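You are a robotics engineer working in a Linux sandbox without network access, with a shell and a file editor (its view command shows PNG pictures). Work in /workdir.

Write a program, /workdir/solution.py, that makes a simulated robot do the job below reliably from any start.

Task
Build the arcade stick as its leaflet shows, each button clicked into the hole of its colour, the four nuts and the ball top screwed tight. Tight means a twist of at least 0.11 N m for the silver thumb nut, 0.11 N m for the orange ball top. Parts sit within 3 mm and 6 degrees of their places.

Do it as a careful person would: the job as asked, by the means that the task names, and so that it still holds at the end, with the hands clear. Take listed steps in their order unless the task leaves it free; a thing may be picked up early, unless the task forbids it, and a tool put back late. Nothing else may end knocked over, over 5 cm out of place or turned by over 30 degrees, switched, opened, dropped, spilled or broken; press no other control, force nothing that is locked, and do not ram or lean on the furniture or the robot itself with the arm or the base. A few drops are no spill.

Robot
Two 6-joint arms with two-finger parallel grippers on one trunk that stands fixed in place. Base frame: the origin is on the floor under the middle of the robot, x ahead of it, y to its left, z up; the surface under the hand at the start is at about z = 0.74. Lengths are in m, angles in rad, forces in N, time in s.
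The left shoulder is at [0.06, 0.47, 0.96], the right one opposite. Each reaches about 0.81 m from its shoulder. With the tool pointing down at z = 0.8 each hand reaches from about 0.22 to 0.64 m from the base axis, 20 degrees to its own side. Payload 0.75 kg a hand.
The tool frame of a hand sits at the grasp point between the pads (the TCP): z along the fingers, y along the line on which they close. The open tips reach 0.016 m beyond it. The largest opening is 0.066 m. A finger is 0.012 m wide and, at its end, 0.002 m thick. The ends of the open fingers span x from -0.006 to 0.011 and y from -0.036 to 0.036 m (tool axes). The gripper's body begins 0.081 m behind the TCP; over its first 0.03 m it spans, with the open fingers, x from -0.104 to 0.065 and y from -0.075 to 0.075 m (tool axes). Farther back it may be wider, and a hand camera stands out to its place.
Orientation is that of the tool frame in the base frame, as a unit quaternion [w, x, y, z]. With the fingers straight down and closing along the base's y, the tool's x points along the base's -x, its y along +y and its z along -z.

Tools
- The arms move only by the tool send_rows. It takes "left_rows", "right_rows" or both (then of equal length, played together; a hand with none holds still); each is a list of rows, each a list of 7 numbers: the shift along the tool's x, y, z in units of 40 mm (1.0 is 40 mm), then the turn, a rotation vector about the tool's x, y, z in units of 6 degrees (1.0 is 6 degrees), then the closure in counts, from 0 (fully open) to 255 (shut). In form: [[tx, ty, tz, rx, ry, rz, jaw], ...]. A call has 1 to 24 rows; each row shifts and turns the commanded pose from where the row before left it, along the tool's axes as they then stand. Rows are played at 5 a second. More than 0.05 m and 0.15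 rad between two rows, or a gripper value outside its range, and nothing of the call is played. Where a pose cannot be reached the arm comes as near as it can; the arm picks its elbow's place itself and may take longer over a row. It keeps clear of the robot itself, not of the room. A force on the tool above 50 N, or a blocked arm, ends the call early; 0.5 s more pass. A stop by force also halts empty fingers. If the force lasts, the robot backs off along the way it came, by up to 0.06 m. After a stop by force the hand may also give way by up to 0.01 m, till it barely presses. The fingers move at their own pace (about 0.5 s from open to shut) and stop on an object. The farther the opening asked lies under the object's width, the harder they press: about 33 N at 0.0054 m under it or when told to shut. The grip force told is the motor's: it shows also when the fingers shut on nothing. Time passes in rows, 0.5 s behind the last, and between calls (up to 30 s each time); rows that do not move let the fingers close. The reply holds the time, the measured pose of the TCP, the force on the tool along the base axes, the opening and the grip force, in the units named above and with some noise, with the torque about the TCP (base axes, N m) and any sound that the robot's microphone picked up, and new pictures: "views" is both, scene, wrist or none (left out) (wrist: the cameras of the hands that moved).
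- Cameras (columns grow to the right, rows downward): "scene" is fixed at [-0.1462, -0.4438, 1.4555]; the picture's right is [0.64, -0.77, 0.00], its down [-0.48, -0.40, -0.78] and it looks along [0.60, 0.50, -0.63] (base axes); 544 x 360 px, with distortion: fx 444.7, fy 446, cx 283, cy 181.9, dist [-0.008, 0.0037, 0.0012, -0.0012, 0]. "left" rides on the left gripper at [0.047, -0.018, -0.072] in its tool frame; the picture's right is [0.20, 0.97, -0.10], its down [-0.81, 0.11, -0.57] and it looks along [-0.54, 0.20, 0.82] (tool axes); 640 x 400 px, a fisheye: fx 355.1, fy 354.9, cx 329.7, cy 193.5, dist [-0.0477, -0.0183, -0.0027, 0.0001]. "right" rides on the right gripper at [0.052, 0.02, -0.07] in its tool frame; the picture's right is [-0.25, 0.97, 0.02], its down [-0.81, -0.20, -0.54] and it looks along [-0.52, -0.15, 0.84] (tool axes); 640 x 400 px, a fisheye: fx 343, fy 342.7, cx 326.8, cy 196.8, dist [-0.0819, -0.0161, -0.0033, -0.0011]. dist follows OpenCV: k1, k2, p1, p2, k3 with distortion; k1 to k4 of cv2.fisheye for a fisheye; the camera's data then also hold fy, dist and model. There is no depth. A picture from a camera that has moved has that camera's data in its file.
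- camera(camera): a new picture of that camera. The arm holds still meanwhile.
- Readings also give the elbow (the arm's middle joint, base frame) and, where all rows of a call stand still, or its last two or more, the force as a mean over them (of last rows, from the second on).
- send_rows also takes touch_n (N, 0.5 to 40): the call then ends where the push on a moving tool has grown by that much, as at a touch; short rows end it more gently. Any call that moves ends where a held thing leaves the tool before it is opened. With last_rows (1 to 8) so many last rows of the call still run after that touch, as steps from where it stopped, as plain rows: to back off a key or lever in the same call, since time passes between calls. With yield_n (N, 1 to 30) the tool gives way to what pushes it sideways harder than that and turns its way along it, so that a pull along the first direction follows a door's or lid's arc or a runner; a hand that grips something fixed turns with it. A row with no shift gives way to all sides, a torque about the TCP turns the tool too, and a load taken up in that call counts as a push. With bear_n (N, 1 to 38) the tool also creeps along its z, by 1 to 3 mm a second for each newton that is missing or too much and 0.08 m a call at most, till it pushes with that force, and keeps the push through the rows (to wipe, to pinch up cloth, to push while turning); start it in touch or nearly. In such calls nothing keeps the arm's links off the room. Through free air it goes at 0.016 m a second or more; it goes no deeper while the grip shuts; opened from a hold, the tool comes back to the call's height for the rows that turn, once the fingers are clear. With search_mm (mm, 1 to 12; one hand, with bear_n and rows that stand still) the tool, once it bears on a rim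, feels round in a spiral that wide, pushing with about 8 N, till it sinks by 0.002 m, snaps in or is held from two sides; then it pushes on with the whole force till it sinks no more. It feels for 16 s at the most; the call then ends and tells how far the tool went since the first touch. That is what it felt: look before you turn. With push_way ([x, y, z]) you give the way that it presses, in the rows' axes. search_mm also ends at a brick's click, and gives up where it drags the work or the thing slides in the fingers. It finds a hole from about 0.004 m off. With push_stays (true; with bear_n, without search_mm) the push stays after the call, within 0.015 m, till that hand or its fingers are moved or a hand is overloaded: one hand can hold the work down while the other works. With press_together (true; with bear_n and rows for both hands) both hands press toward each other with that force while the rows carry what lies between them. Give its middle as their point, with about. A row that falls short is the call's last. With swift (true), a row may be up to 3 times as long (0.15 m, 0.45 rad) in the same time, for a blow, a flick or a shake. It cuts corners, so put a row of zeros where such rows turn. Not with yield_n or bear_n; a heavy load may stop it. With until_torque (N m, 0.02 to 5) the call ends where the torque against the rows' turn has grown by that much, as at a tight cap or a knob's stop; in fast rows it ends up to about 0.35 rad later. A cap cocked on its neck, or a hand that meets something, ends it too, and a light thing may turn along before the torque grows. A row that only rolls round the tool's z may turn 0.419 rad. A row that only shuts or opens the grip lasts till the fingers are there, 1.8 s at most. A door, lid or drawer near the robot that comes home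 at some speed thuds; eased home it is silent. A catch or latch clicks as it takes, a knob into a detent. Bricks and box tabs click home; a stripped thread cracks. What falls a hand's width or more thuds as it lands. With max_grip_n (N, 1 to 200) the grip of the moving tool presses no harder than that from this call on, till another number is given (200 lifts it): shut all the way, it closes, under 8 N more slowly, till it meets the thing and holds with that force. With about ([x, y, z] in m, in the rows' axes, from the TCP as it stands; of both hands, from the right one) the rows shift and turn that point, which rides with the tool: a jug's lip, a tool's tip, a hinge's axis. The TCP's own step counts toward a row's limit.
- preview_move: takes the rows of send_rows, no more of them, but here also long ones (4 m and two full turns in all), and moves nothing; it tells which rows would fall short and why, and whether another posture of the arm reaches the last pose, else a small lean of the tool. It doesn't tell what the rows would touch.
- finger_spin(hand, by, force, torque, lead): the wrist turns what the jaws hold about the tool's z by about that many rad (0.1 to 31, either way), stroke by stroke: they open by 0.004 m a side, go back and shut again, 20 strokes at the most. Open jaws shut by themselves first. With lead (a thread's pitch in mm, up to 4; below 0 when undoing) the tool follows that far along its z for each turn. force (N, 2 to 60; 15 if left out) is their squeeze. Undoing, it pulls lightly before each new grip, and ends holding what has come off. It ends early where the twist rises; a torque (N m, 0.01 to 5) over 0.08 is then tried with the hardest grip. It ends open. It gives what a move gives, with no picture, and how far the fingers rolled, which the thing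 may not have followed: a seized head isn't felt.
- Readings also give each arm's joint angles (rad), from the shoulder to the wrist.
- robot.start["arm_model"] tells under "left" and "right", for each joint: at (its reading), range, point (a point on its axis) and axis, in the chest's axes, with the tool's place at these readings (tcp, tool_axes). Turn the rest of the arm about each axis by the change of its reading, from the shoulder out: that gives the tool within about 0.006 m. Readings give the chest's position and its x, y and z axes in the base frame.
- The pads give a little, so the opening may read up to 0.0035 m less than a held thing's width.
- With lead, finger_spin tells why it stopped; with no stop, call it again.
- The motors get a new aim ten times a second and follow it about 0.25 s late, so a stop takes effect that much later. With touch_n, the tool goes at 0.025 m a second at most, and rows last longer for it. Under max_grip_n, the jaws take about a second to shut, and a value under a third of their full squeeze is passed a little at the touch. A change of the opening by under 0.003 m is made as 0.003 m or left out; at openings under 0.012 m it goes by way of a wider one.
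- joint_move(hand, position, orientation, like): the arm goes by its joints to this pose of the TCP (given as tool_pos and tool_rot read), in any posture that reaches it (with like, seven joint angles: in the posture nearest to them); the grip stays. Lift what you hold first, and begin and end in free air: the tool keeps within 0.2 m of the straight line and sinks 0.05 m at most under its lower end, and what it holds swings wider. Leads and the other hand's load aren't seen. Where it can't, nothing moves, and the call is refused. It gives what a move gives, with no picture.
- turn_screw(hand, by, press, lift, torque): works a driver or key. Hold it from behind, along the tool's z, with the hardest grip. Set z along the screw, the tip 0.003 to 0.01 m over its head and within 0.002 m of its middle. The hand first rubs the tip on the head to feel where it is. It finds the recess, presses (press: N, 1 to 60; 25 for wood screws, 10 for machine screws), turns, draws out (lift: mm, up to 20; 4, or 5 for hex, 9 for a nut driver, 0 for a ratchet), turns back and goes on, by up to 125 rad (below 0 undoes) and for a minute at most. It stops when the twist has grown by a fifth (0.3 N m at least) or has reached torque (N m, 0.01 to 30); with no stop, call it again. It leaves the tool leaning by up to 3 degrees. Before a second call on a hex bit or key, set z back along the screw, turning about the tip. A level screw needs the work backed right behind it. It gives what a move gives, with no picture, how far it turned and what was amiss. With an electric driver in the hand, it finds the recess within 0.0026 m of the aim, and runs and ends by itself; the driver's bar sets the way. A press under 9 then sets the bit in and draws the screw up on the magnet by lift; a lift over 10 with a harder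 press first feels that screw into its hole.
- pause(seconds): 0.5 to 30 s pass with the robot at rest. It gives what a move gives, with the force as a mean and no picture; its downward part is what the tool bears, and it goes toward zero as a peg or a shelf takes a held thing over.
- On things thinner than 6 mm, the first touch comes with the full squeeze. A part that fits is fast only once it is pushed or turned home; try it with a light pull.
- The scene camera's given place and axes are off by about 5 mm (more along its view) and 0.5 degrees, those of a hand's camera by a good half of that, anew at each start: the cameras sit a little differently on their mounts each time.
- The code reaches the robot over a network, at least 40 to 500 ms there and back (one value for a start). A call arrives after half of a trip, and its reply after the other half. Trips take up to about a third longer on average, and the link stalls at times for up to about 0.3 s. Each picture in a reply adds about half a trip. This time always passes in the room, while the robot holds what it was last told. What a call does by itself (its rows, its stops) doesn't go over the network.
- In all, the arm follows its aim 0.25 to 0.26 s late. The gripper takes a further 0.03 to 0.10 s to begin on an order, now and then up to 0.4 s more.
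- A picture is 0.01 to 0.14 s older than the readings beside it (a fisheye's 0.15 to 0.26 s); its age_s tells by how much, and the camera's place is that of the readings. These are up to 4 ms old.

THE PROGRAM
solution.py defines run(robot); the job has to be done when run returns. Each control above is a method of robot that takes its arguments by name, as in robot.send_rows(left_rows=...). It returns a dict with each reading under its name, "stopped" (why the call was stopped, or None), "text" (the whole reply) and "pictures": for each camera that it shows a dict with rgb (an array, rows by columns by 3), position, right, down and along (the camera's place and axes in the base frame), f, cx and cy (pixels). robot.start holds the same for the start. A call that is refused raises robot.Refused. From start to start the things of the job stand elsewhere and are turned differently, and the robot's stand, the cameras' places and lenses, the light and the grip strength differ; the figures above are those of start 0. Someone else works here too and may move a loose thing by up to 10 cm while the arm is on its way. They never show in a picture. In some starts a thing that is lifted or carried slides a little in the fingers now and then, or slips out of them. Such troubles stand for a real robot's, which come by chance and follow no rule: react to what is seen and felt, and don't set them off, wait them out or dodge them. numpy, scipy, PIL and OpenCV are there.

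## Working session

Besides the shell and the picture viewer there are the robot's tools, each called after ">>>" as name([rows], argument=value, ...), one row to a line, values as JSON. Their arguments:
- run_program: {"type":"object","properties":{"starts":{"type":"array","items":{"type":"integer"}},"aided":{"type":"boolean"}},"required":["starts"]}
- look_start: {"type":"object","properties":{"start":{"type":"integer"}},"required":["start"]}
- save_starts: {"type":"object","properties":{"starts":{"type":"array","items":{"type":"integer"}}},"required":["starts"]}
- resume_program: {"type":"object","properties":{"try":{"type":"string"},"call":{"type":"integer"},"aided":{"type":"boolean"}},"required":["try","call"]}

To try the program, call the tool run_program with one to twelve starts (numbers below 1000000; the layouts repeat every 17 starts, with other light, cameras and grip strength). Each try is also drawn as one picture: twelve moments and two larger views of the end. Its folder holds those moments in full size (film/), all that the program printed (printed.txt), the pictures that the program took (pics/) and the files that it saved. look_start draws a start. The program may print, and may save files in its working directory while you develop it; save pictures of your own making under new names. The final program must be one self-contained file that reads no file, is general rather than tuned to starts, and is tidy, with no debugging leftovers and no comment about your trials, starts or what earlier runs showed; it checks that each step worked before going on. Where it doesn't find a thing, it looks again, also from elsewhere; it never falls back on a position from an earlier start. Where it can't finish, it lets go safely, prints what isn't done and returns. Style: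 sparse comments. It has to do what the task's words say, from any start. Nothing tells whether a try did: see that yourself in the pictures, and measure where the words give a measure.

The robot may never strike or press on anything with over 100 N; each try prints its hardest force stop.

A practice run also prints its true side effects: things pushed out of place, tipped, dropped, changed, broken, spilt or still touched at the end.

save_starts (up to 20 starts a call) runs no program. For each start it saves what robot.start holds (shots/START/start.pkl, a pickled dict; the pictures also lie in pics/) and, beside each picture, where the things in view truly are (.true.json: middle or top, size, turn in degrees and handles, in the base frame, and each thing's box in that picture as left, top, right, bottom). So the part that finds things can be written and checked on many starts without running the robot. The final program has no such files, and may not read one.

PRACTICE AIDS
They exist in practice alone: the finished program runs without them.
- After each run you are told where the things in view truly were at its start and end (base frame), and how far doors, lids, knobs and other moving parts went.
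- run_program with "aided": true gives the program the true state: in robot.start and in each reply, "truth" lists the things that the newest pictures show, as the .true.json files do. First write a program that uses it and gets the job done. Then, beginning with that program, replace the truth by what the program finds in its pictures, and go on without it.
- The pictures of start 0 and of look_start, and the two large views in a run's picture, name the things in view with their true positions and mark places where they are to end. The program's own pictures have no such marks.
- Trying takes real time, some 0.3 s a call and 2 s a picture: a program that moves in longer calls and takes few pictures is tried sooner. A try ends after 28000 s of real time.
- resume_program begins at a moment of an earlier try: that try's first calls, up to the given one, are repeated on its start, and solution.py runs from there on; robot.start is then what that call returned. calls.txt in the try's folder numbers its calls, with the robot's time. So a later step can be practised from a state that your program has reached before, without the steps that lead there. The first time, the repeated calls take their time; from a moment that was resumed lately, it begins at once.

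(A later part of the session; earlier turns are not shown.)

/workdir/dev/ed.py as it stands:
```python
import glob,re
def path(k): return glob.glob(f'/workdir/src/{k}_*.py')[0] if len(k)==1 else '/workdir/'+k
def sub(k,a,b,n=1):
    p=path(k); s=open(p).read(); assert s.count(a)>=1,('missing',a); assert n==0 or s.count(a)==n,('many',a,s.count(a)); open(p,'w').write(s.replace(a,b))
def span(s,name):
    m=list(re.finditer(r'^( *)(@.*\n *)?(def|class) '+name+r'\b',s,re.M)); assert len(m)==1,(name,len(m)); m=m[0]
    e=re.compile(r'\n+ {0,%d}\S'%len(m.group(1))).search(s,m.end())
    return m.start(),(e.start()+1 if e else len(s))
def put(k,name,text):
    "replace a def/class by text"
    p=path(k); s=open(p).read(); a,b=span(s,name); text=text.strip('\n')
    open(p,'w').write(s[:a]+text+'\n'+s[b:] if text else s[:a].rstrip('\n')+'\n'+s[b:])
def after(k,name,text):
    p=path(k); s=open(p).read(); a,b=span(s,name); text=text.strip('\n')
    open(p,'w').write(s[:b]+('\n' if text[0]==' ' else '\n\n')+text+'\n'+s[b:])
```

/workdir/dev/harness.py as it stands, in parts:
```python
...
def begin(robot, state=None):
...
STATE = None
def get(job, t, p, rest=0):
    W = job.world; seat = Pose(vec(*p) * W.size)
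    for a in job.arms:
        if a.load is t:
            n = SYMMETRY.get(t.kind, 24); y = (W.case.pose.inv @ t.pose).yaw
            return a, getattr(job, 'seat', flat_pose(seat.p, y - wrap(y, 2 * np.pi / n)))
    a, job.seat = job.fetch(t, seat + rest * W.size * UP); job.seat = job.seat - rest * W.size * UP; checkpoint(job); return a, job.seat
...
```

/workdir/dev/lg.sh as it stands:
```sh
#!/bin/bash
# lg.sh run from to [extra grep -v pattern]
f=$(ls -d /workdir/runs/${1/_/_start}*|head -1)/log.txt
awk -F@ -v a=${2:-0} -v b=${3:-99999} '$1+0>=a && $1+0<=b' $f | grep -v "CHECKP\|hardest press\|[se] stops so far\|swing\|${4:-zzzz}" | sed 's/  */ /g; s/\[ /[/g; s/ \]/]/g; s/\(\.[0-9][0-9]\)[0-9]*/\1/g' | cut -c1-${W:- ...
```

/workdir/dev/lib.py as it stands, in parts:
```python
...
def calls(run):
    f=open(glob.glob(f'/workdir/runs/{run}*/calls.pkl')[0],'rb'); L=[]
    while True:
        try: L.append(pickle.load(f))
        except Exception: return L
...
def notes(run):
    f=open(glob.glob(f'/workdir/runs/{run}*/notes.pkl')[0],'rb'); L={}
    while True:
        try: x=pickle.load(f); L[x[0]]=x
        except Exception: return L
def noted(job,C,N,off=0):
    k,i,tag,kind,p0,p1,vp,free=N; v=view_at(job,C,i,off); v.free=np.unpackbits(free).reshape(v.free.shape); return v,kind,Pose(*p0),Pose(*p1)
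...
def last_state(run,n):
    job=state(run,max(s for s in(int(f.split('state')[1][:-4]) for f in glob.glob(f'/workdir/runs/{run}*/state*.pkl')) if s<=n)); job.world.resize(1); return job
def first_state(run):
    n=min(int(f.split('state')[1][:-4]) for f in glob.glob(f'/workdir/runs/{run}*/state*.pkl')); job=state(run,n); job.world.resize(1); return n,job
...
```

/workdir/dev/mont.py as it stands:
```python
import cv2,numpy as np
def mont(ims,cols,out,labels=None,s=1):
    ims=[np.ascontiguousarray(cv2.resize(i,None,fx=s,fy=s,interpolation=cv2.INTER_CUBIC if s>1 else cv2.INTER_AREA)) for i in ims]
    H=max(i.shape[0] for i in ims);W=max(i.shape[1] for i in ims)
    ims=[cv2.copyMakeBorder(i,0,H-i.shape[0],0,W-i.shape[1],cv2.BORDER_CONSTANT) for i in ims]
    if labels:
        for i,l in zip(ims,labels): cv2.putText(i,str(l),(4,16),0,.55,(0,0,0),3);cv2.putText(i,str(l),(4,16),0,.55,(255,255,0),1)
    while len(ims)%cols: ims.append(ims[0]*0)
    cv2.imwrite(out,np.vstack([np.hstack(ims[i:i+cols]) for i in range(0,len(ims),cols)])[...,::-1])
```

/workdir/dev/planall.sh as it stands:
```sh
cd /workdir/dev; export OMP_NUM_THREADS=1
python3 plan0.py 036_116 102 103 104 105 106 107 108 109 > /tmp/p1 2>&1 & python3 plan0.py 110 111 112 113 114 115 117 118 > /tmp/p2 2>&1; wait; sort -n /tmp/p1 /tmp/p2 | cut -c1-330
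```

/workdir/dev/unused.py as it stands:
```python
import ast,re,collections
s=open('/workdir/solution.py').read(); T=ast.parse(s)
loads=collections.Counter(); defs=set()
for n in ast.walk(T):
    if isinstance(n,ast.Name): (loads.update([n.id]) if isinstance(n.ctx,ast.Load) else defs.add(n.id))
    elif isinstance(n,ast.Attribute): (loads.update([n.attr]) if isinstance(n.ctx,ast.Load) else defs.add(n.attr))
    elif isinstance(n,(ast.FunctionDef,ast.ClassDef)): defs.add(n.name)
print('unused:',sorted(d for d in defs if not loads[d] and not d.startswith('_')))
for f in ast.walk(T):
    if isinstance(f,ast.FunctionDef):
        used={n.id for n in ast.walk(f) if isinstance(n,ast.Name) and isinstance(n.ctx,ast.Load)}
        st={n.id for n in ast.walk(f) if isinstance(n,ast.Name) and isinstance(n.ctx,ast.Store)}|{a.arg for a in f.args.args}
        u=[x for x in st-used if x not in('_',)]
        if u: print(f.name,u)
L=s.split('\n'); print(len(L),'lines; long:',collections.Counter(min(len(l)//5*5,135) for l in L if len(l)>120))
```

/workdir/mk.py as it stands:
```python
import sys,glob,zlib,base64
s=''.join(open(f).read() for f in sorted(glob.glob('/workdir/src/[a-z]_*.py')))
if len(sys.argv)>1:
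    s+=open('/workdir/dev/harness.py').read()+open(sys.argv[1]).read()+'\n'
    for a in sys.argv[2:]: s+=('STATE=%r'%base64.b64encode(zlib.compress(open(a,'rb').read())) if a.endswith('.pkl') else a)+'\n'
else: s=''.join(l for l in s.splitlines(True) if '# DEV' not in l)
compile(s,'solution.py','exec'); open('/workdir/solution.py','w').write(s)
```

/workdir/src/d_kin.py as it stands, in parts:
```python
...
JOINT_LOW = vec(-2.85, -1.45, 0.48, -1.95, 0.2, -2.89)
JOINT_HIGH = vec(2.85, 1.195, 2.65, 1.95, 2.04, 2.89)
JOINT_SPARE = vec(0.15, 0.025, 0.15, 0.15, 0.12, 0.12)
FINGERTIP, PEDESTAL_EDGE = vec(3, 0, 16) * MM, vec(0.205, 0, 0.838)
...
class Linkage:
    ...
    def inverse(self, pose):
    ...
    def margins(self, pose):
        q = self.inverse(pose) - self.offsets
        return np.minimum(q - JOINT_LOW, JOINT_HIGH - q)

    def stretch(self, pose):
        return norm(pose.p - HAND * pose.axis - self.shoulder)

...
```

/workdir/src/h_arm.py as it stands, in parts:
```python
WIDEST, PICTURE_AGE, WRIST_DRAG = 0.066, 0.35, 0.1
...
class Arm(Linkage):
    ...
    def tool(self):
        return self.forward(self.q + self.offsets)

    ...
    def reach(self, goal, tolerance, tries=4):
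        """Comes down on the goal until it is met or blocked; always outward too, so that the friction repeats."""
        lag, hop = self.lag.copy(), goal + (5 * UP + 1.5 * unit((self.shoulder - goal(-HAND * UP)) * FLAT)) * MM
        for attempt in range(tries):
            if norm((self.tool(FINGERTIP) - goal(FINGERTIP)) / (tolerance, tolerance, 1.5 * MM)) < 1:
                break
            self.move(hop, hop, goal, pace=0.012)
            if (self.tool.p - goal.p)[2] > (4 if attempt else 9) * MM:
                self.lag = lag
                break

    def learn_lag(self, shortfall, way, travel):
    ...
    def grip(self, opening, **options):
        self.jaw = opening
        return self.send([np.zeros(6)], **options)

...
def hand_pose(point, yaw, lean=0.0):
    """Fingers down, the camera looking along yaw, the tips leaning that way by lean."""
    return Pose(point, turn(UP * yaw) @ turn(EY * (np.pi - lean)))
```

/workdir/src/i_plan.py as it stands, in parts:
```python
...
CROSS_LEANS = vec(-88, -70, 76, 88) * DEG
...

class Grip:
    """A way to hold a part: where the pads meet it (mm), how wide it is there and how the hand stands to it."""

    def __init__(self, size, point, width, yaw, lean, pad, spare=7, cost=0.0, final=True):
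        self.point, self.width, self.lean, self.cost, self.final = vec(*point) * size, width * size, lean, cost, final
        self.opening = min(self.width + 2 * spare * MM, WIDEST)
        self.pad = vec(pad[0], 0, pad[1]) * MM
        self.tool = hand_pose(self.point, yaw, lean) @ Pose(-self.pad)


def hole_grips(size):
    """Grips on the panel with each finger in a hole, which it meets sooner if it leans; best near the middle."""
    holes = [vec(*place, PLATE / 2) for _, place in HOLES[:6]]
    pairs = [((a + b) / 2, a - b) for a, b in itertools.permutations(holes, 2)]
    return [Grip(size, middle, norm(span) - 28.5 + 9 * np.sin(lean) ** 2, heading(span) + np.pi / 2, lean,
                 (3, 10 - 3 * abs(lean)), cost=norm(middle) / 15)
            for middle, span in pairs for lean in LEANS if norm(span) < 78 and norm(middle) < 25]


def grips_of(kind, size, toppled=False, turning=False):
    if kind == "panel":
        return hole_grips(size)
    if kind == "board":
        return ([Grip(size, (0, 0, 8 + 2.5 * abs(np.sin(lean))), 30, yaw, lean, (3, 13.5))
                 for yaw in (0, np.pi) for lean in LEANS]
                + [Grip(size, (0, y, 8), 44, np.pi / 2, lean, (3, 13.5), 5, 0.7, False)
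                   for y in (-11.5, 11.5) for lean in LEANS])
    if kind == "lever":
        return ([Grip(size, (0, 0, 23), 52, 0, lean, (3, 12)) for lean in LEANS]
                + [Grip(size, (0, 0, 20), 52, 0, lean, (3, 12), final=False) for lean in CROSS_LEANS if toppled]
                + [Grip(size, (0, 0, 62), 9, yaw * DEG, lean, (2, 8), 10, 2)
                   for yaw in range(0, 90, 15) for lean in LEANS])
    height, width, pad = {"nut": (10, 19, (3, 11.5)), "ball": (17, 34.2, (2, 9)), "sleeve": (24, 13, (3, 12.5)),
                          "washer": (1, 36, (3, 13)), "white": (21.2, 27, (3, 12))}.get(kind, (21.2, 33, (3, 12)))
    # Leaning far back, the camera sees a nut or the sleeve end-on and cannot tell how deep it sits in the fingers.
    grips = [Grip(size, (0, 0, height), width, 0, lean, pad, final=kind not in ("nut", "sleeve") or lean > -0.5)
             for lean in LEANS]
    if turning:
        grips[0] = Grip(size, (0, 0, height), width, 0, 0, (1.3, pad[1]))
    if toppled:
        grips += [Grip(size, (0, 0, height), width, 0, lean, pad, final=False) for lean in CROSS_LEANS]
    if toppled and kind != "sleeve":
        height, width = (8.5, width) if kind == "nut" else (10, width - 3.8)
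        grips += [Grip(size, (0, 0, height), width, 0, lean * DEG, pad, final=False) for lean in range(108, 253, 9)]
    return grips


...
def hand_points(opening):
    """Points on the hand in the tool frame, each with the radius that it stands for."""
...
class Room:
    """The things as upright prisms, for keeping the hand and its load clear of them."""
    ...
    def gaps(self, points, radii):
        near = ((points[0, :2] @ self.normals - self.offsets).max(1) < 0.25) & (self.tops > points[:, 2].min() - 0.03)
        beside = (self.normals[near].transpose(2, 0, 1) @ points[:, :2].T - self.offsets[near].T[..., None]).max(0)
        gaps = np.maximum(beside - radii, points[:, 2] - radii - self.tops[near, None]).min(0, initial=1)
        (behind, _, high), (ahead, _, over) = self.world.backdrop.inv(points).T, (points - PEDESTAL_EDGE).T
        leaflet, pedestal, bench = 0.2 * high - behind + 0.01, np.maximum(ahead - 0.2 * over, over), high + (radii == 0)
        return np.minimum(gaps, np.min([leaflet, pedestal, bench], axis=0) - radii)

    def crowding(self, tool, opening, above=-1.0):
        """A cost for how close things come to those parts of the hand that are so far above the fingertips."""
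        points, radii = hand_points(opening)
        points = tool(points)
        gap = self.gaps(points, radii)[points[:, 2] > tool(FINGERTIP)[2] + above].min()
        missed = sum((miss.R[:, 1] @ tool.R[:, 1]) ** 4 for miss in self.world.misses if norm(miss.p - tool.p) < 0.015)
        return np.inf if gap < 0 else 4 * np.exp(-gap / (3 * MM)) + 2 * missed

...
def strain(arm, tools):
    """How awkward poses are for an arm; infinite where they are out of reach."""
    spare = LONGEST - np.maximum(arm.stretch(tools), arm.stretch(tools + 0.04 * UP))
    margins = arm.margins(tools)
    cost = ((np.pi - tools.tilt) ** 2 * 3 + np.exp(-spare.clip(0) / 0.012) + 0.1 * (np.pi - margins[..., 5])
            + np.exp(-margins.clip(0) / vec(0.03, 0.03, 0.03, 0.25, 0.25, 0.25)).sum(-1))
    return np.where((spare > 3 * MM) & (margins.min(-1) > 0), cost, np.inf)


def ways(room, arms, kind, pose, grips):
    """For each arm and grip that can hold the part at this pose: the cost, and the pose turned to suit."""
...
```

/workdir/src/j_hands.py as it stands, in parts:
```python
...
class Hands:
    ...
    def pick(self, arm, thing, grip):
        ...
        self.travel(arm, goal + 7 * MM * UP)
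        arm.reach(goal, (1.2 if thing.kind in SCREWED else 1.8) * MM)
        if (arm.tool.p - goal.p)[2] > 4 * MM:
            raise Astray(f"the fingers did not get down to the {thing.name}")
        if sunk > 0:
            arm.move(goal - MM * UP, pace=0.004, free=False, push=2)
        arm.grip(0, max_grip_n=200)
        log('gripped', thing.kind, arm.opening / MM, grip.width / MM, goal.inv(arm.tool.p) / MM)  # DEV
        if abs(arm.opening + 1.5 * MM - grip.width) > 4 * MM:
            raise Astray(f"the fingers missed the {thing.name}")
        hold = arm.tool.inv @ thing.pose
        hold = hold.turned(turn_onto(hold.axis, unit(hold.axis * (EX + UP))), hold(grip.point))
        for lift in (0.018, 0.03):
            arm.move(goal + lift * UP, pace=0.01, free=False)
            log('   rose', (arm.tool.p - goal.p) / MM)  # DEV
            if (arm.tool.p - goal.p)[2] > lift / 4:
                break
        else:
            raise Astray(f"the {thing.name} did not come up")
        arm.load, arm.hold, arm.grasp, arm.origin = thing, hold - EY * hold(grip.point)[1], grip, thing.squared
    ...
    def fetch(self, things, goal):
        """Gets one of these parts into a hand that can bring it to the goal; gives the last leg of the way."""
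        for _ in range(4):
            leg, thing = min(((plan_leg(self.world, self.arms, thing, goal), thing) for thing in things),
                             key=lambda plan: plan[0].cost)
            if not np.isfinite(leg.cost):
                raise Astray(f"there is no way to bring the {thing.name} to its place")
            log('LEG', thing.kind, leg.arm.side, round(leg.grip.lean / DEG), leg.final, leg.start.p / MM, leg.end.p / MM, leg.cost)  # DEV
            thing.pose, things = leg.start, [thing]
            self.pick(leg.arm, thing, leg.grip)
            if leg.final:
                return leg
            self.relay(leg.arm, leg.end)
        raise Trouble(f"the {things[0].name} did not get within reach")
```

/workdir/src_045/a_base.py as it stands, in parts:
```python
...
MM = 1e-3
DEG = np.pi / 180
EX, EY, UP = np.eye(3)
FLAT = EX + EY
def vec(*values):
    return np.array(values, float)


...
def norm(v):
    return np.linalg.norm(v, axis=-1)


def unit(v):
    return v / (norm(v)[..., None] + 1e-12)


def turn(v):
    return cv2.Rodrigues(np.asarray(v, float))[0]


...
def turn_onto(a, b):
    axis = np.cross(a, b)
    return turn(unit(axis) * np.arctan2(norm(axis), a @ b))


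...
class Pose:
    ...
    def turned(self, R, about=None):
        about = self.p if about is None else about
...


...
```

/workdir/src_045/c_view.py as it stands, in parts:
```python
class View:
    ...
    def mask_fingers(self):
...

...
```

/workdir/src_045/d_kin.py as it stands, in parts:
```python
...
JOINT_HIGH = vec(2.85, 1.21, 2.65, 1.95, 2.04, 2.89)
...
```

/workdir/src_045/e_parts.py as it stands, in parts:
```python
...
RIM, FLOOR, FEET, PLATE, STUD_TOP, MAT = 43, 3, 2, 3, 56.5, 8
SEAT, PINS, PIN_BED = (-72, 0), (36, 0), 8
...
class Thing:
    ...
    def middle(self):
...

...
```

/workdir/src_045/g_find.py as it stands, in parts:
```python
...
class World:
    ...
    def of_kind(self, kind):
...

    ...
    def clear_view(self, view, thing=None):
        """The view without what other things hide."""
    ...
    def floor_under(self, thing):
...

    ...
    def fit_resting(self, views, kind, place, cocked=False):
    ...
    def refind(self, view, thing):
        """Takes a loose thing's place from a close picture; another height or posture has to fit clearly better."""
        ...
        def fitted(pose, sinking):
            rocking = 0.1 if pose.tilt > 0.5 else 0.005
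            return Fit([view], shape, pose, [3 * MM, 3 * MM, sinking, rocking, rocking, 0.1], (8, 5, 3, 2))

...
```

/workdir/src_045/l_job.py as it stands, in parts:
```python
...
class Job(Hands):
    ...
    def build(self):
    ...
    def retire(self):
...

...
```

```bash
cd /workdir && export OMP_NUM_THREADS=1 && cat > /tmp/a.py <<'E'
import sys; sys.path.insert(0,'/workdir/dev')
from lib import *
JOINT_HIGH[1]=1.26
for run in ('042_start162','045_start179','049_start196'):
    n,J=first_state(run); W=J.world; t=W.of_kind('board')[0]; room=Room(W,t); G=grips_of('board',W.size); goal=W.case.pose@Pose(vec(*PINS,PIN_BED)*W.size)
    print(run,[a.offsets[1].round(3) for a in J.arms])
    for free in (0,1)[:1+(run[-1]=='6')]:
        old=Room.crowding
        if free: Room.crowding=lambda *a:0
        f=ways(room,J.arms,'board',goal,G); Room.crowding=old
        for (a,g),c in sorted(f.items(),key=lambda kv:kv[1][0])[:10]:
            T=c[1]@g.tool; pts,r=hand_points(g.opening); gp=room.gaps(T(pts),r)
            print('   ',free,a.side[0],round(g.lean/DEG),g.final,round(c[0],1),'q1 %.3f'%(a.inverse(T)-a.offsets)[1],'str %.3f'%a.stretch(T),'gap',round(gp.min()/MM,1),(pts[gp.argmin()]/MM).round())
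E
python3 /tmp/a.py; grep -h "^[0-9@]* survey" runs/04[02-59]*/log.txt | python3 -c "
import sys,re,numpy as np
v=np.array([[float(x) for x in m.split(',')] for l in sys.stdin for m in re.findall(r'array\(\[([^]]*)\]',l)]); print(len(v),np.radians(v[:,1]).std().round(4),np.radians(v[:,1]).min().round(3),np.radians(v[:,1]).max().round(3))"; for r in 042_162 045_179 049_196; do W=100 dev/lg.sh $r 0 200 | grep -A12 "LEG board left" | grep "LEG b\| at \[" | tail -2; done
```

```text
042_start162 [np.float64(-0.002), np.float64(-0.005)]
    0 l 16 False 1.5 q1 1.069 str 0.579 gap 8.7 [ 8. 26. 16.]
    0 l 24 False 1.7 q1 0.973 str 0.555 gap 8.2 [ 8. 26. 16.]
    0 l 24 False 1.8 q1 1.058 str 0.574 gap 8.2 [ 8. 26. 16.]
    0 l -24 False 2.0 q1 0.960 str 0.550 gap 8.1 [-2. 26. 16.]
    0 l -12 False 2.1 q1 1.110 str 0.586 gap 9.0 [-2. 26. 16.]
    0 l -24 False 2.1 q1 1.040 str 0.569 gap 8.1 [-2. 26. 16.]
    0 l 32 False 2.2 q1 0.984 str 0.551 gap 7.7 [ 8. 26. 16.]
    0 l 32 False 2.3 q1 0.917 str 0.533 gap 7.7 [ 8. 26. 16.]
    0 l 40 True 2.5 q1 1.201 str 0.589 gap 8.9 [ 8. 21. 16.]
    0 l 40 True 2.5 q1 1.201 str 0.589 gap 8.9 [ 8. 21. 16.]
045_start179 [np.float64(-0.004), np.float64(-0.004)]
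    0 l 16 False 1.5 q1 1.065 str 0.578 gap 8.7 [ 8. 26. 16.]
    0 l 24 False 1.7 q1 0.970 str 0.554 gap 8.2 [ 8. 26. 16.]
    0 l 24 False 1.8 q1 1.054 str 0.573 gap 8.2 [ 8. 26. 16.]
    0 l -24 False 2.0 q1 0.957 str 0.549 gap 8.1 [-2. 26. 16.]
    0 l -12 False 2.1 q1 1.106 str 0.586 gap 9.0 [-2. 26. 16.]
    0 l -24 False 2.1 q1 1.036 str 0.568 gap 8.1 [-2. 26. 16.]
    0 l 32 False 2.2 q1 0.981 str 0.551 gap 7.7 [ 8. 26. 16.]
    0 l 32 False 2.3 q1 0.915 str 0.532 gap 7.7 [ 8. 26. 16.]
    0 l 40 True 2.5 q1 1.195 str 0.589 gap 8.9 [ 8. 21. 16.]
    0 l 40 True 2.5 q1 1.195 str 0.589 gap 8.9 [ 8. 21. 16.]
049_start196 [np.float64(-0.004), np.float64(-0.007)]
    0 l 16 False 1.5 q1 1.065 str 0.578 gap 8.7 [ 8. 26. 16.]
    0 l 24 False 1.7 q1 0.970 str 0.554 gap 8.2 [ 8. 26. 16.]
    0 l 24 False 1.8 q1 1.054 str 0.573 gap 8.2 [ 8. 26. 16.]
    0 l -24 False 2.0 q1 0.956 str 0.549 gap 8.1 [-2. 26. 16.]
    0 l -12 False 2.1 q1 1.106 str 0.586 gap 9.0 [-2. 26. 16.]
    0 l -24 False 2.1 q1 1.036 str 0.568 gap 8.1 [-2. 26. 16.]
    0 l 32 False 2.2 q1 0.981 str 0.550 gap 7.7 [ 8. 26. 16.]
    0 l 32 False 2.3 q1 0.915 str 0.532 gap 7.7 [ 8. 26. 16.]
    0 l 40 True 2.5 q1 1.195 str 0.589 gap 8.9 [ 8. 21. 16.]
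    0 l 40 True 2.5 q1 1.195 str 0.589 gap 8.9 [ 8. 21. 16.]
    1 l 16 False 1.3 q1 1.065 str 0.578 gap 8.7 [ 8. 26. 16.]
    1 l 24 False 1.5 q1 0.970 str 0.554 gap 8.2 [ 8. 26. 16.]
    1 l 24 False 1.5 q1 1.054 str 0.573 gap 8.2 [ 8. 26. 16.]
    1 l -24 False 1.8 q1 0.956 str 0.549 gap 8.1 [-2. 26. 16.]
    1 l -24 False 1.9 q1 1.036 str 0.568 gap 8.1 [-2. 26. 16.]
    1 l -12 False 1.9 q1 1.106 str 0.586 gap 9.0 [-2. 26. 16.]
    1 l 32 False 1.9 q1 0.981 str 0.550 gap 7.7 [ 8. 26. 16.]
    1 l 32 False 2.0 q1 0.915 str 0.532 gap 7.7 [ 8. 26. 16.]
    1 l -36 True 2.1 q1 1.197 str 0.590 gap 3.7 [ -94.  -11. -114.]
    1 l -36 True 2.1 q1 1.197 str 0.590 gap 3.7 [ -94.  -11. -114.]
88 0.0035 -0.007 0.007
86@193 at [0.53 0.9 -8.74]
86@193 at [0.53 0.9 -8.74]
80@184 at [-0.32 0.24 -8.95] 0
80@184 at [-0.32 0.24 -8.95] 0
80@167 at [0.11 0.4 -9.66] 0
80@167 at [0.11 0.4 -9.66] 0
```

```bash
cd /workdir && export OMP_NUM_THREADS=1 && cat > /tmp/p.py <<'E'
import sys; sys.path.insert(0,'/workdir/dev')
from ed import *
sub('d','vec(2.85, 1.195,','vec(2.85, 1.22,'); sub('d','vec(0.15, 0.025,','vec(0.15, 0,')
sub('i','''            + np.exp(-margins.clip(0) / vec(0.03, 0.03, 0.03, 0.25, 0.25, 0.25)).sum(-1))''',
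 '''            + np.exp(-margins.clip(0) / vec(0.03, 0.02, 0.03, 0.25, 0.25, 0.25)) @ vec(1, 4, 1, 1, 1, 1))''')
sub('i','''        missed = sum((miss.R[:, 1] @ tool.R[:, 1]) ** 4 for miss in self.world.misses if norm(miss.p - tool.p) < 0.015)
        return np.inf if gap < 0 else 4 * np.exp(-gap / (3 * MM)) + 2 * missed''',
'''        missed = [miss.R[:, 1] @ tool.R[:, 1] for miss in self.world.misses if norm(miss.p - tool.p) < 0.015]
        return np.inf if gap < 0 else 4 * np.exp(-gap / (3 * MM)) + sum(cos ** 4 * (2 + cos / 3) for cos in missed)''')
put('i','Grip','''
class Grip:
    """A way to hold a part: where the pads meet it (mm), how wide it is there and how the hand stands to it."""

    def __init__(self, size, point, width, yaw, lean, pad, spare=7, cost=0.0, final=True, skew=0.0):
        self.point, self.width, self.lean, self.cost, self.final = vec(*point) * size, width * size, lean, cost, final
        self.opening = min(self.width + 2 * spare * MM, WIDEST)
        self.pad, self.skew = vec(pad[0], 0, pad[1]) * MM, skew
        self.tool = hand_pose(self.point, yaw, lean).turned(turn(EX * skew), self.point) @ Pose(-self.pad)
''')
after('i','hole_grips','''
def skew_grips(size, width, length):
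    """Last resorts for a part on its side close by a wall; taken askew, it may swing into line or not."""
    return [Grip(size, (0, 0, length / 2), width * np.cos(skew) + length * abs(np.sin(skew)), 0, lean * DEG, (3, 12),
                 5, 4, False, skew) for skew in np.r_[-3:0, 1:5] * np.pi / 8 for lean in (60, 90, 120)]
''')
sub('i','''for lean in CROSS_LEANS]
    if toppled and kind''','''for lean in CROSS_LEANS]
        grips += skew_grips(size, *{"nut": (17, 14), "sleeve": (13, 32)}.get(kind, (width - 3, 26)))
    if toppled and kind''')
sub('j','''        if abs(arm.opening + 1.5 * MM - grip.width) > 4 * MM:''','''        if abs(arm.opening + 1.5 * MM - grip.width) > 4 * MM + grip.width * abs(np.sin(2 * grip.skew)) / 2:''')
sub('j','''        hold = hold.turned(turn_onto(hold.axis, unit(hold.axis * (EX + UP))), hold(grip.point))''',
'''        if not grip.skew:
            hold = hold.turned(turn_onto(hold.axis, unit(hold.axis * (EX + UP))), hold(grip.point))''')
sub('j',"round(leg.grip.lean / DEG), leg.final,","round(leg.grip.lean / DEG), leg.final, round(leg.grip.skew / DEG),")
sub('h','''                self.lag = lag
                break
''','''                self.lag = lag.copy()
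''')
sub('h','"""Comes down on the goal until it is met or blocked; always outward too, so that the friction repeats."""','"""Comes down and outward on the goal, so that the friction repeats; a blocked try teaches no lag."""')
E
python3 /tmp/p.py
bash dev/planall.sh > /tmp/plan_b; diff <(sed 's/([0-9]*)//g; s/ [0-9]*$//' /tmp/plan_a) <(sed 's/([0-9]*)//g; s/ [0-9]*$//' /tmp/plan_b) | grep "^[<>]"
cat > /tmp/a.py <<'E'
import sys; sys.path.insert(0,'/workdir/dev')
from lib import *
for run,ks in (('049_start186',(42,43,44,45,46)),('049_start196',(70,71,84,85)),('049_start188',(57,58)),('049_start198',(84,85))):
    C=calls(run); N=notes(run)
    for k in ks:
        J=last_state(run,N[k][1]); W=J.world; v,kind,p0,p1=noted(J,C,N[k]); v.mask_fingers()
        t=min((t for t in W.of_kind(kind) if t.seat is None),key=lambda t:norm(t.pose.p-p0.p)); t.pose=p0
        g,p=W.fit_resting([W.clear_view(v,t)],kind,t.middle*FLAT+UP*max(W.floor_under(t),W.level))
        print(run[-3:],k,'tilt',round(p0.tilt/DEG),'resting %.2f'%g,p and round(p.tilt/DEG),end=' ')
        if t.middle[2]>W.deck: g,p=W.fit_resting([v],kind,t.middle*FLAT+UP*W.deck,True); print('cocked %.2f'%g,p and round(p.tilt/DEG),end=' ')
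        log=lambda *a:0
        try: W.refind(v,t)
        except Trouble as e: pass
E
python3 /tmp/a.py | cut -c1-150; grep -n "_SLACK" src/*.py | head -2
```

```text
< 8 boa:r16 lev:r-46 pan:l8 nut:r24[r16 2.0]
> 8 boa:r16 lev:r40* pan:l8 nut:r24[r16 2.0]
< 11 boa:r32l0 lev:l32 pan:l0 red_r88l-46 gre_r-46l0 whi_r88l-46 sle_l76l46
> 11 boa:r-36l0 lev:l32 pan:l0 red_r88l-46 gre_r-46l0 whi_r88l-46 sle_l76l46
< 16 boa:r32l16 lev:l52* pan:l0 nut:l32[l40 1.4]
> 16 boa:r32l16 lev:l-56* pan:l0 nut:l32[l40 1.4]
186 42 tilt 0 resting 0.75 89    rivals 0.21320867354958029 [(0.21, 6.4), (0.52, -5.7)]
refind nut 0.52/0.94 [ 1.76  0.69 -5.65] [-49.  -75.4 -20.3] 0.5237585280368754
186 43 tilt 180 resting 0.45 89 refind nut 0.37/1.00 [3.37 0.42 0.09] [ 14.  -10.9   0.2] 0.3660758005518453
186 44 tilt 0 resting 0.48 179 refind nut 0.27/1.00 [-0.36  1.71  0.1 ] [-0.1 -0.4  0.3] 0.2711892111158092
186 45 tilt 180 resting 0.44 4 refind nut 0.28/1.00 [-1.3 -1.9  0.2] [-6.1  4.2  0.2] 0.275243289392368
186 46 tilt 180 resting 0.83 89    rivals 0.29645084816924633 [(0.29, 8.1), (0.68, -0.4)]
refind nut 0.68/1.00 [ 1.16  0.34 -0.44] [ 28.2  90.  -35.4] 0.6849775117388239
196 70 tilt 0 resting 0.04 82 cocked 0.50 73    rivals 0.335813239595752 [(0.42, -4.1)]
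refind green 0.34/1.00 [ 0.16 -1.64 -0.44] [-0.1  0.  -9.6] 0.335813239595752
196 71 tilt 0 resting 0.08 84 cocked 0.62 29 refind green 0.38/1.00 [ 0.24 -2.07 -0.19] [-0.  -0.   3.3] 0.3803148746717474
196 84 tilt 0 resting 0.20 84 cocked 0.51 160 refind green 0.25/1.00 [-2.35 -5.43 -0.23] [-0.1 -0.   0.5] 0.25057563931342475
196 85 tilt 0 resting 0.18 177 cocked 0.70 54    rivals 0.4459000294069785 [(0.51, -2.8)]
refind green 0.45/1.00 [ 0.72 -1.81 -0.26] [-0.2  0.   1. ] 0.4459000294069785
188 57 tilt 180 resting 0.21 0 cocked 0.60 26    rivals 0.3198525931120537 [(0.4, 10.1)]
refind yellow 0.32/1.00 [ 0.71 -2.84 -0.03] [ -2.2 -16.9   3.7] 0.3198525931120537
188 58 tilt 0 resting 0.47 179 cocked 0.54 174    rivals 0.30042034954989805 [(0.47, -6.8)]
refind yellow 0.47/1.00 [ 5.68  2.85 -6.77] [0.2 0.1 4.8] 0.46600660802183563
198 84 tilt 84 resting 0.39 3    rivals 0.36552722489663275 [(0.48, 4.2)]
refind white 0.48/1.00 [7.31 7.18 4.16] [-4.6 -4.3  0.7] 0.4806566423236912
198 85 tilt 81 resting 0.48 85    rivals 0.44382671157322906 [(0.52, 5.6)]
refind white 0.44/1.00 [3.7  3.97 0.42] [-3.3  3.1  2.6] 0.44382671157322906
src/g_find.py:6:RESTING_SLACK = vec(4 * MM, 4 * MM, 1.2 * MM, 0.03, 0.03, 0.3)
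src/g_find.py:7:COCKED_SLACK = RESTING_SLACK * (1, 1, 3, 6, 6, 1)
```

```bash
cd /workdir && export OMP_NUM_THREADS=1 && cat > /tmp/p.py <<'E'
import sys; sys.path.insert(0,'/workdir/dev')
from ed import *
sub('g','''            rocking = 0.1 if pose.tilt > 0.5 else 0.005
''','''            rocking = 0.1 if pose.tilt > 0.5 or thing.middle[2] > self.level + RIM * self.size else 0.005
''')
E
python3 /tmp/p.py; sed -i "s/for run,ks in .*/for run,ks in (('049_start196',(70,71,84,85)),('049_start188',(58,))):/; /cocked/d" /tmp/a.py; python3 /tmp/a.py | cut -c1-150
cat > dev/x51.py <<'E'
def run(robot):
    import traceback
    job=begin(robot,STATE); job.stages=job.stages[:UPTO]
    try: job.build()
    except Trouble as e: log('GIVING UP',e)
    except Exception: log('CRASH',traceback.format_exc()); return
    job.retire(); log('END',[s.kind for st in job.stages for s in st if not s.done],round(time.time()-T0))
E
python3 mk.py dev/x51.py runs/049_start186/state643.pkl UPTO=4
```

```text
196 70 tilt 0 resting 0.04 82    rivals 0.4634119900179785 [(0.53, -2.7)]
refind green 0.46/1.00 [ 0.2  -1.51 -0.46] [-7.  -2.1 -2.8] 0.4634119900179785
196 71 tilt 0 resting 0.08 84    rivals 0.523154466111723 [(0.6, 2.5)]
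refind green 0.52/1.00 [-1.64 -1.95  0.14] [ -5.4 -16.8  -5.4] 0.523154466111723
196 84 tilt 0 resting 0.20 84    rivals 0.39350287667349687 [(0.52, -4.5)]
refind green 0.52/1.00 [ 5.03 -0.51 -4.48] [-9.7  2.7  4.7] 0.5233036617218805
196 85 tilt 0 resting 0.18 177 refind green 0.59/1.00 [ 0.22 -1.58 -0.38] [-8.  -1.9  4.5] 0.5862487391519002
188 58 tilt 0 resting 0.47 179 refind yellow 0.57/1.00 [-0.15 -0.22 -0.01] [  3.3 -21.    0.4] 0.5748760820189117
```

>>> resume_program(try="049_start186", call=643)

```text
start 186: the program ran to its end; ended at 1690 s after 202 calls; force stops 0; side effects: none; picture: runs/050_start186/film.png
truly, at the start (base frame, m): encoder board middle [0.628, -0.147, 0.753], turned 82.0 degrees; lever unit middle [0.654, 0.0, 0.78], turned -107.0 degrees; control panel middle [0.49, 0.407, 0.755], turned 24.0 degrees; shaft sleeve middle [0.344, 0.026, 0.755], turned 121.0 degrees; dust washer middle [0.38, 0.123, 0.748], turned -110.0 degrees; silver thumb nut middle [0.349, 0.228, 0.746], turned -105.0 degrees; silver thumb nut middle [0.343, 0.136, 0.746], turned 106.0 degrees; silver thumb nut middle [0.41, 0.275, 0.746], turned 28.0 degrees; silver thumb nut middle [0.412, 0.179, 0.746], turned -44.0 degrees; red arcade button middle [0.502, -0.206, 0.753], turned 38.0 degrees; red arcade button middle [0.454, -0.053, 0.753], turned 23.0 degrees; yellow arcade button middle [0.664, -0.084, 0.753], turned 47.0 degrees; yellow arcade button middle [0.349, -0.105, 0.753], turned -96.0 degrees; green arcade button middle [0.347, -0.011, 0.753], turned -170.0 degrees; green arcade button middle [0.685, -0.206, 0.753], turned -35.0 degrees; blue arcade button middle [0.393, -0.216, 0.753], turned 32.0 degrees
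truly, at the end (base frame, m): encoder board middle [0.523, 0.114, 0.755], turned -91.0 degrees; lever unit middle [0.525, 0.221, 0.785], turned 179.0 degrees; control panel middle [0.523, 0.15, 0.785], turned -91.0 degrees; shaft sleeve middle [0.344, 0.026, 0.755], turned 121.0 degrees; dust washer middle [0.38, 0.123, 0.748], turned -110.0 degrees; silver thumb nut middle [0.586, 0.04, 0.794], turned 4.0 degrees; silver thumb nut middle [0.457, 0.042, 0.794], turned -76.0 degrees; silver thumb nut middle [0.59, 0.257, 0.794], turned -98.0 degrees; silver thumb nut middle [0.461, 0.26, 0.794], turned 147.0 degrees; red arcade button middle [0.502, -0.206, 0.753], turned 38.0 degrees; red arcade button middle [0.454, -0.053, 0.753], turned 23.0 degrees; yellow arcade button middle [0.664, -0.084, 0.753], turned 47.0 degrees; yellow arcade button middle [0.349, -0.105, 0.753], turned -96.0 degrees; green arcade button middle [0.347, -0.011, 0.753], turned -170.0 degrees; green arcade button middle [0.686, -0.206, 0.753], turned -35.0 degrees; blue arcade button middle [0.393, -0.216, 0.753], turned 32.0 degrees
Setback: the nut is not where it was
Setback: the nut lies another way than it seemed
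Setback: the nut is not where it was
Setback: the nut lies another way than it seemed
The nut is tight at 0.26 N m.
```

```bash
cd /workdir && W=130 dev/lg.sh 050_186 0 2000 'review\| rej \|fallen' | uniq | sed 's/np.float64//g' | head -60
```

```text
643@1265 LEG nut left 60 False -45 [434. 237.69 752.51] [409.71 312.56 752.36] 20.74
646@1277 rivals 0.33 [(0.39, -0.9)]
646@1277 #42 refind nut 0.34/1.00 [-0.85 -0.14 -0.11] [-4.5 -0.1 1.] 0.33
646@1277 SETBACK the nut is not where it was
693@1361 looked around [('nut', [427.0, 242.0, 759.0], 177)] 20
693@1361 LEG nut left 225 False 0 [426.92 241.86 758.82] [409.71 312.56 752.36] 15.65
695@1386 #43 refind nut 0.43/1.00 [3.16 0.46 -0.12] [18.3 -14.8 2.1] 0.43
695@1386 SETBACK the nut lies another way than it seemed
696@1388 LEG nut left 135 False 0 [429.56 241.67 758.53] [391.45 292.98 752.36] 20.10
699@1398 #44 refind nut 0.34/1.00 [-2.95 -1.2 0.] [0.3 3.9 -2.5] 0.34
699@1398 SETBACK the nut is not where it was
746@1484 looked around [('nut', [426.0, 242.0, 758.0], 176)] 20
746@1484 LEG nut left 225 False 0 [426.52 242.13 758.29] [409.71 312.56 752.36] 20.34
748@1507 rivals 0.4 [(0.34, 6.1), (0.54, -0.2)]
748@1507 #45 refind nut 0.54/1.00 [4.04 0.75 -0.2] [105. -29. 91.9] 0.53
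748@1507 SETBACK the nut lies another way than it seemed
749@1509 LEG nut left 60 False -45 [435.58 238.15 750.86] [409.71 312.56 752.36] 28.94
752@1519 #46 refind nut 0.53/1.00 [-1.7 -0.73 0.2] [-0.3 -0.6 -2.9] 0.52
755@1525 gripped nut 19.1 21.62 [0.77 0.74 -0.38]
756@1526 rose [-0.18 -0.34 17.29]
758@1528 #47 hold nut 0.49/0.75 [1.12 -0.53 -0.42] [-0. -0. 0.2] 0.48 0.77
762@1540 swung 0.64 0.32 [-10.87 0.09 2.16]
762@1540 #48 hold nut 0.64/0.77 [-1.79 0.44 -2.5] [-10.9 0.1 2.2] 0.32 0.67
762@1540 bare 1.0 1.0
767@1548 LEG nut left 46 True 0 [408.86 314.23 752.36] [453.14 260.51 795.2] 4.55
769@1553 #49 refind nut 0.47/1.00 [1.45 1.8 -0.28] [-2.7 -6.9 -5.7] 0.46
774@1561 gripped nut 17.1 18.74 [-0.4 0.55 0.39]
775@1562 rose [-0.12 -0.21 16.26]
777@1563 #50 hold nut 0.62/0.60 [-0.33 -0.06 -0.97] [-2.7 3.5 1.8] 0.48 0.61
779@1568 #51 hold nut 0.60/0.62 [-0.11 0.07 -0.04] [-0. -0. 0.6] 0.60 0.44
779@1568 #52 work panel 0.85/0.28 [0.51 0.75 0.71] [-0.1 -0.2 0.]
781@1572 at [-0.57 0.61 4.38] 0
782@1574 at [-0.56 -0.92 -1.46] 0
783@1579 at [0.01 0.6 -3.34] 0
784@1580 at [0.12 0.22 -6.27] 0
786@1582 STROKES left 0.0 5.65
791@1599 back [-0.13 -0.26 1.06]
794@1608 back [-0.1 -0.02 -0.29]
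797@1618 back [0.12 0.61 0.36]
800@1627 back [-0.25 -0.21 -0.36]
803@1637 back [0.16 0.42 -0.63]
806@1644 back [0.07 -0.48 0.48]
827@1669 back [0.08 -0.26 0.27]
843@1685 #53 work panel 0.93/0.31 [0.07 -0.14 -0.83] [0. 0.2 0.1]
845@1690 END [] 1967
```

```bash
cd /workdir && ls && wc -l src/*
```

```text
dev
mk.py
pics
runs
shots
solution.py
src
src_045
start0
up.py
v
    94 src/a_base.py
   119 src/b_shapes.py
   155 src/c_view.py
   103 src/d_kin.py
   125 src/e_parts.py
    52 src/f_calib.py
   478 src/g_find.py
   189 src/h_arm.py
   202 src/i_plan.py
   216 src/j_hands.py
    86 src/k_strokes.py
   221 src/l_job.py
  2040 total
```

```bash
cd /workdir && export OMP_NUM_THREADS=1 && python3 mk.py && python3 dev/unused.py; awk 'length>120' solution.py | wc -l; wc solution.py; cat mk.py; cat dev/full.py
```

```text
unused: []
rest ['self']
check_hold ['self']
let_go ['self']
2015 lines; long: Counter()
0
  2014  12855 101809 solution.py
import sys,glob,zlib,base64
s=''.join(open(f).read() for f in sorted(glob.glob('/workdir/src/[a-z]_*.py')))
if len(sys.argv)>1:
    s+=open('/workdir/dev/harness.py').read()+open(sys.argv[1]).read()+'\n'
    for a in sys.argv[2:]: s+=('STATE=%r'%base64.b64encode(zlib.compress(open(a,'rb').read())) if a.endswith('.pkl') else a)+'\n'
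else: s=''.join(l for l in s.splitlines(True) if '# DEV' not in l)
compile(s,'solution.py','exec'); open('/workdir/solution.py','w').write(s)
def run(robot):
    import traceback
    job=begin(robot,STATE)
    try: job.build()
    except Trouble as e: log('GIVING UP',e)
    except Exception: log('CRASH',traceback.format_exc()); return
    job.retire(); log('END',[s.kind for st in job.stages for s in st if not s.done],round(time.time()-T0))
```

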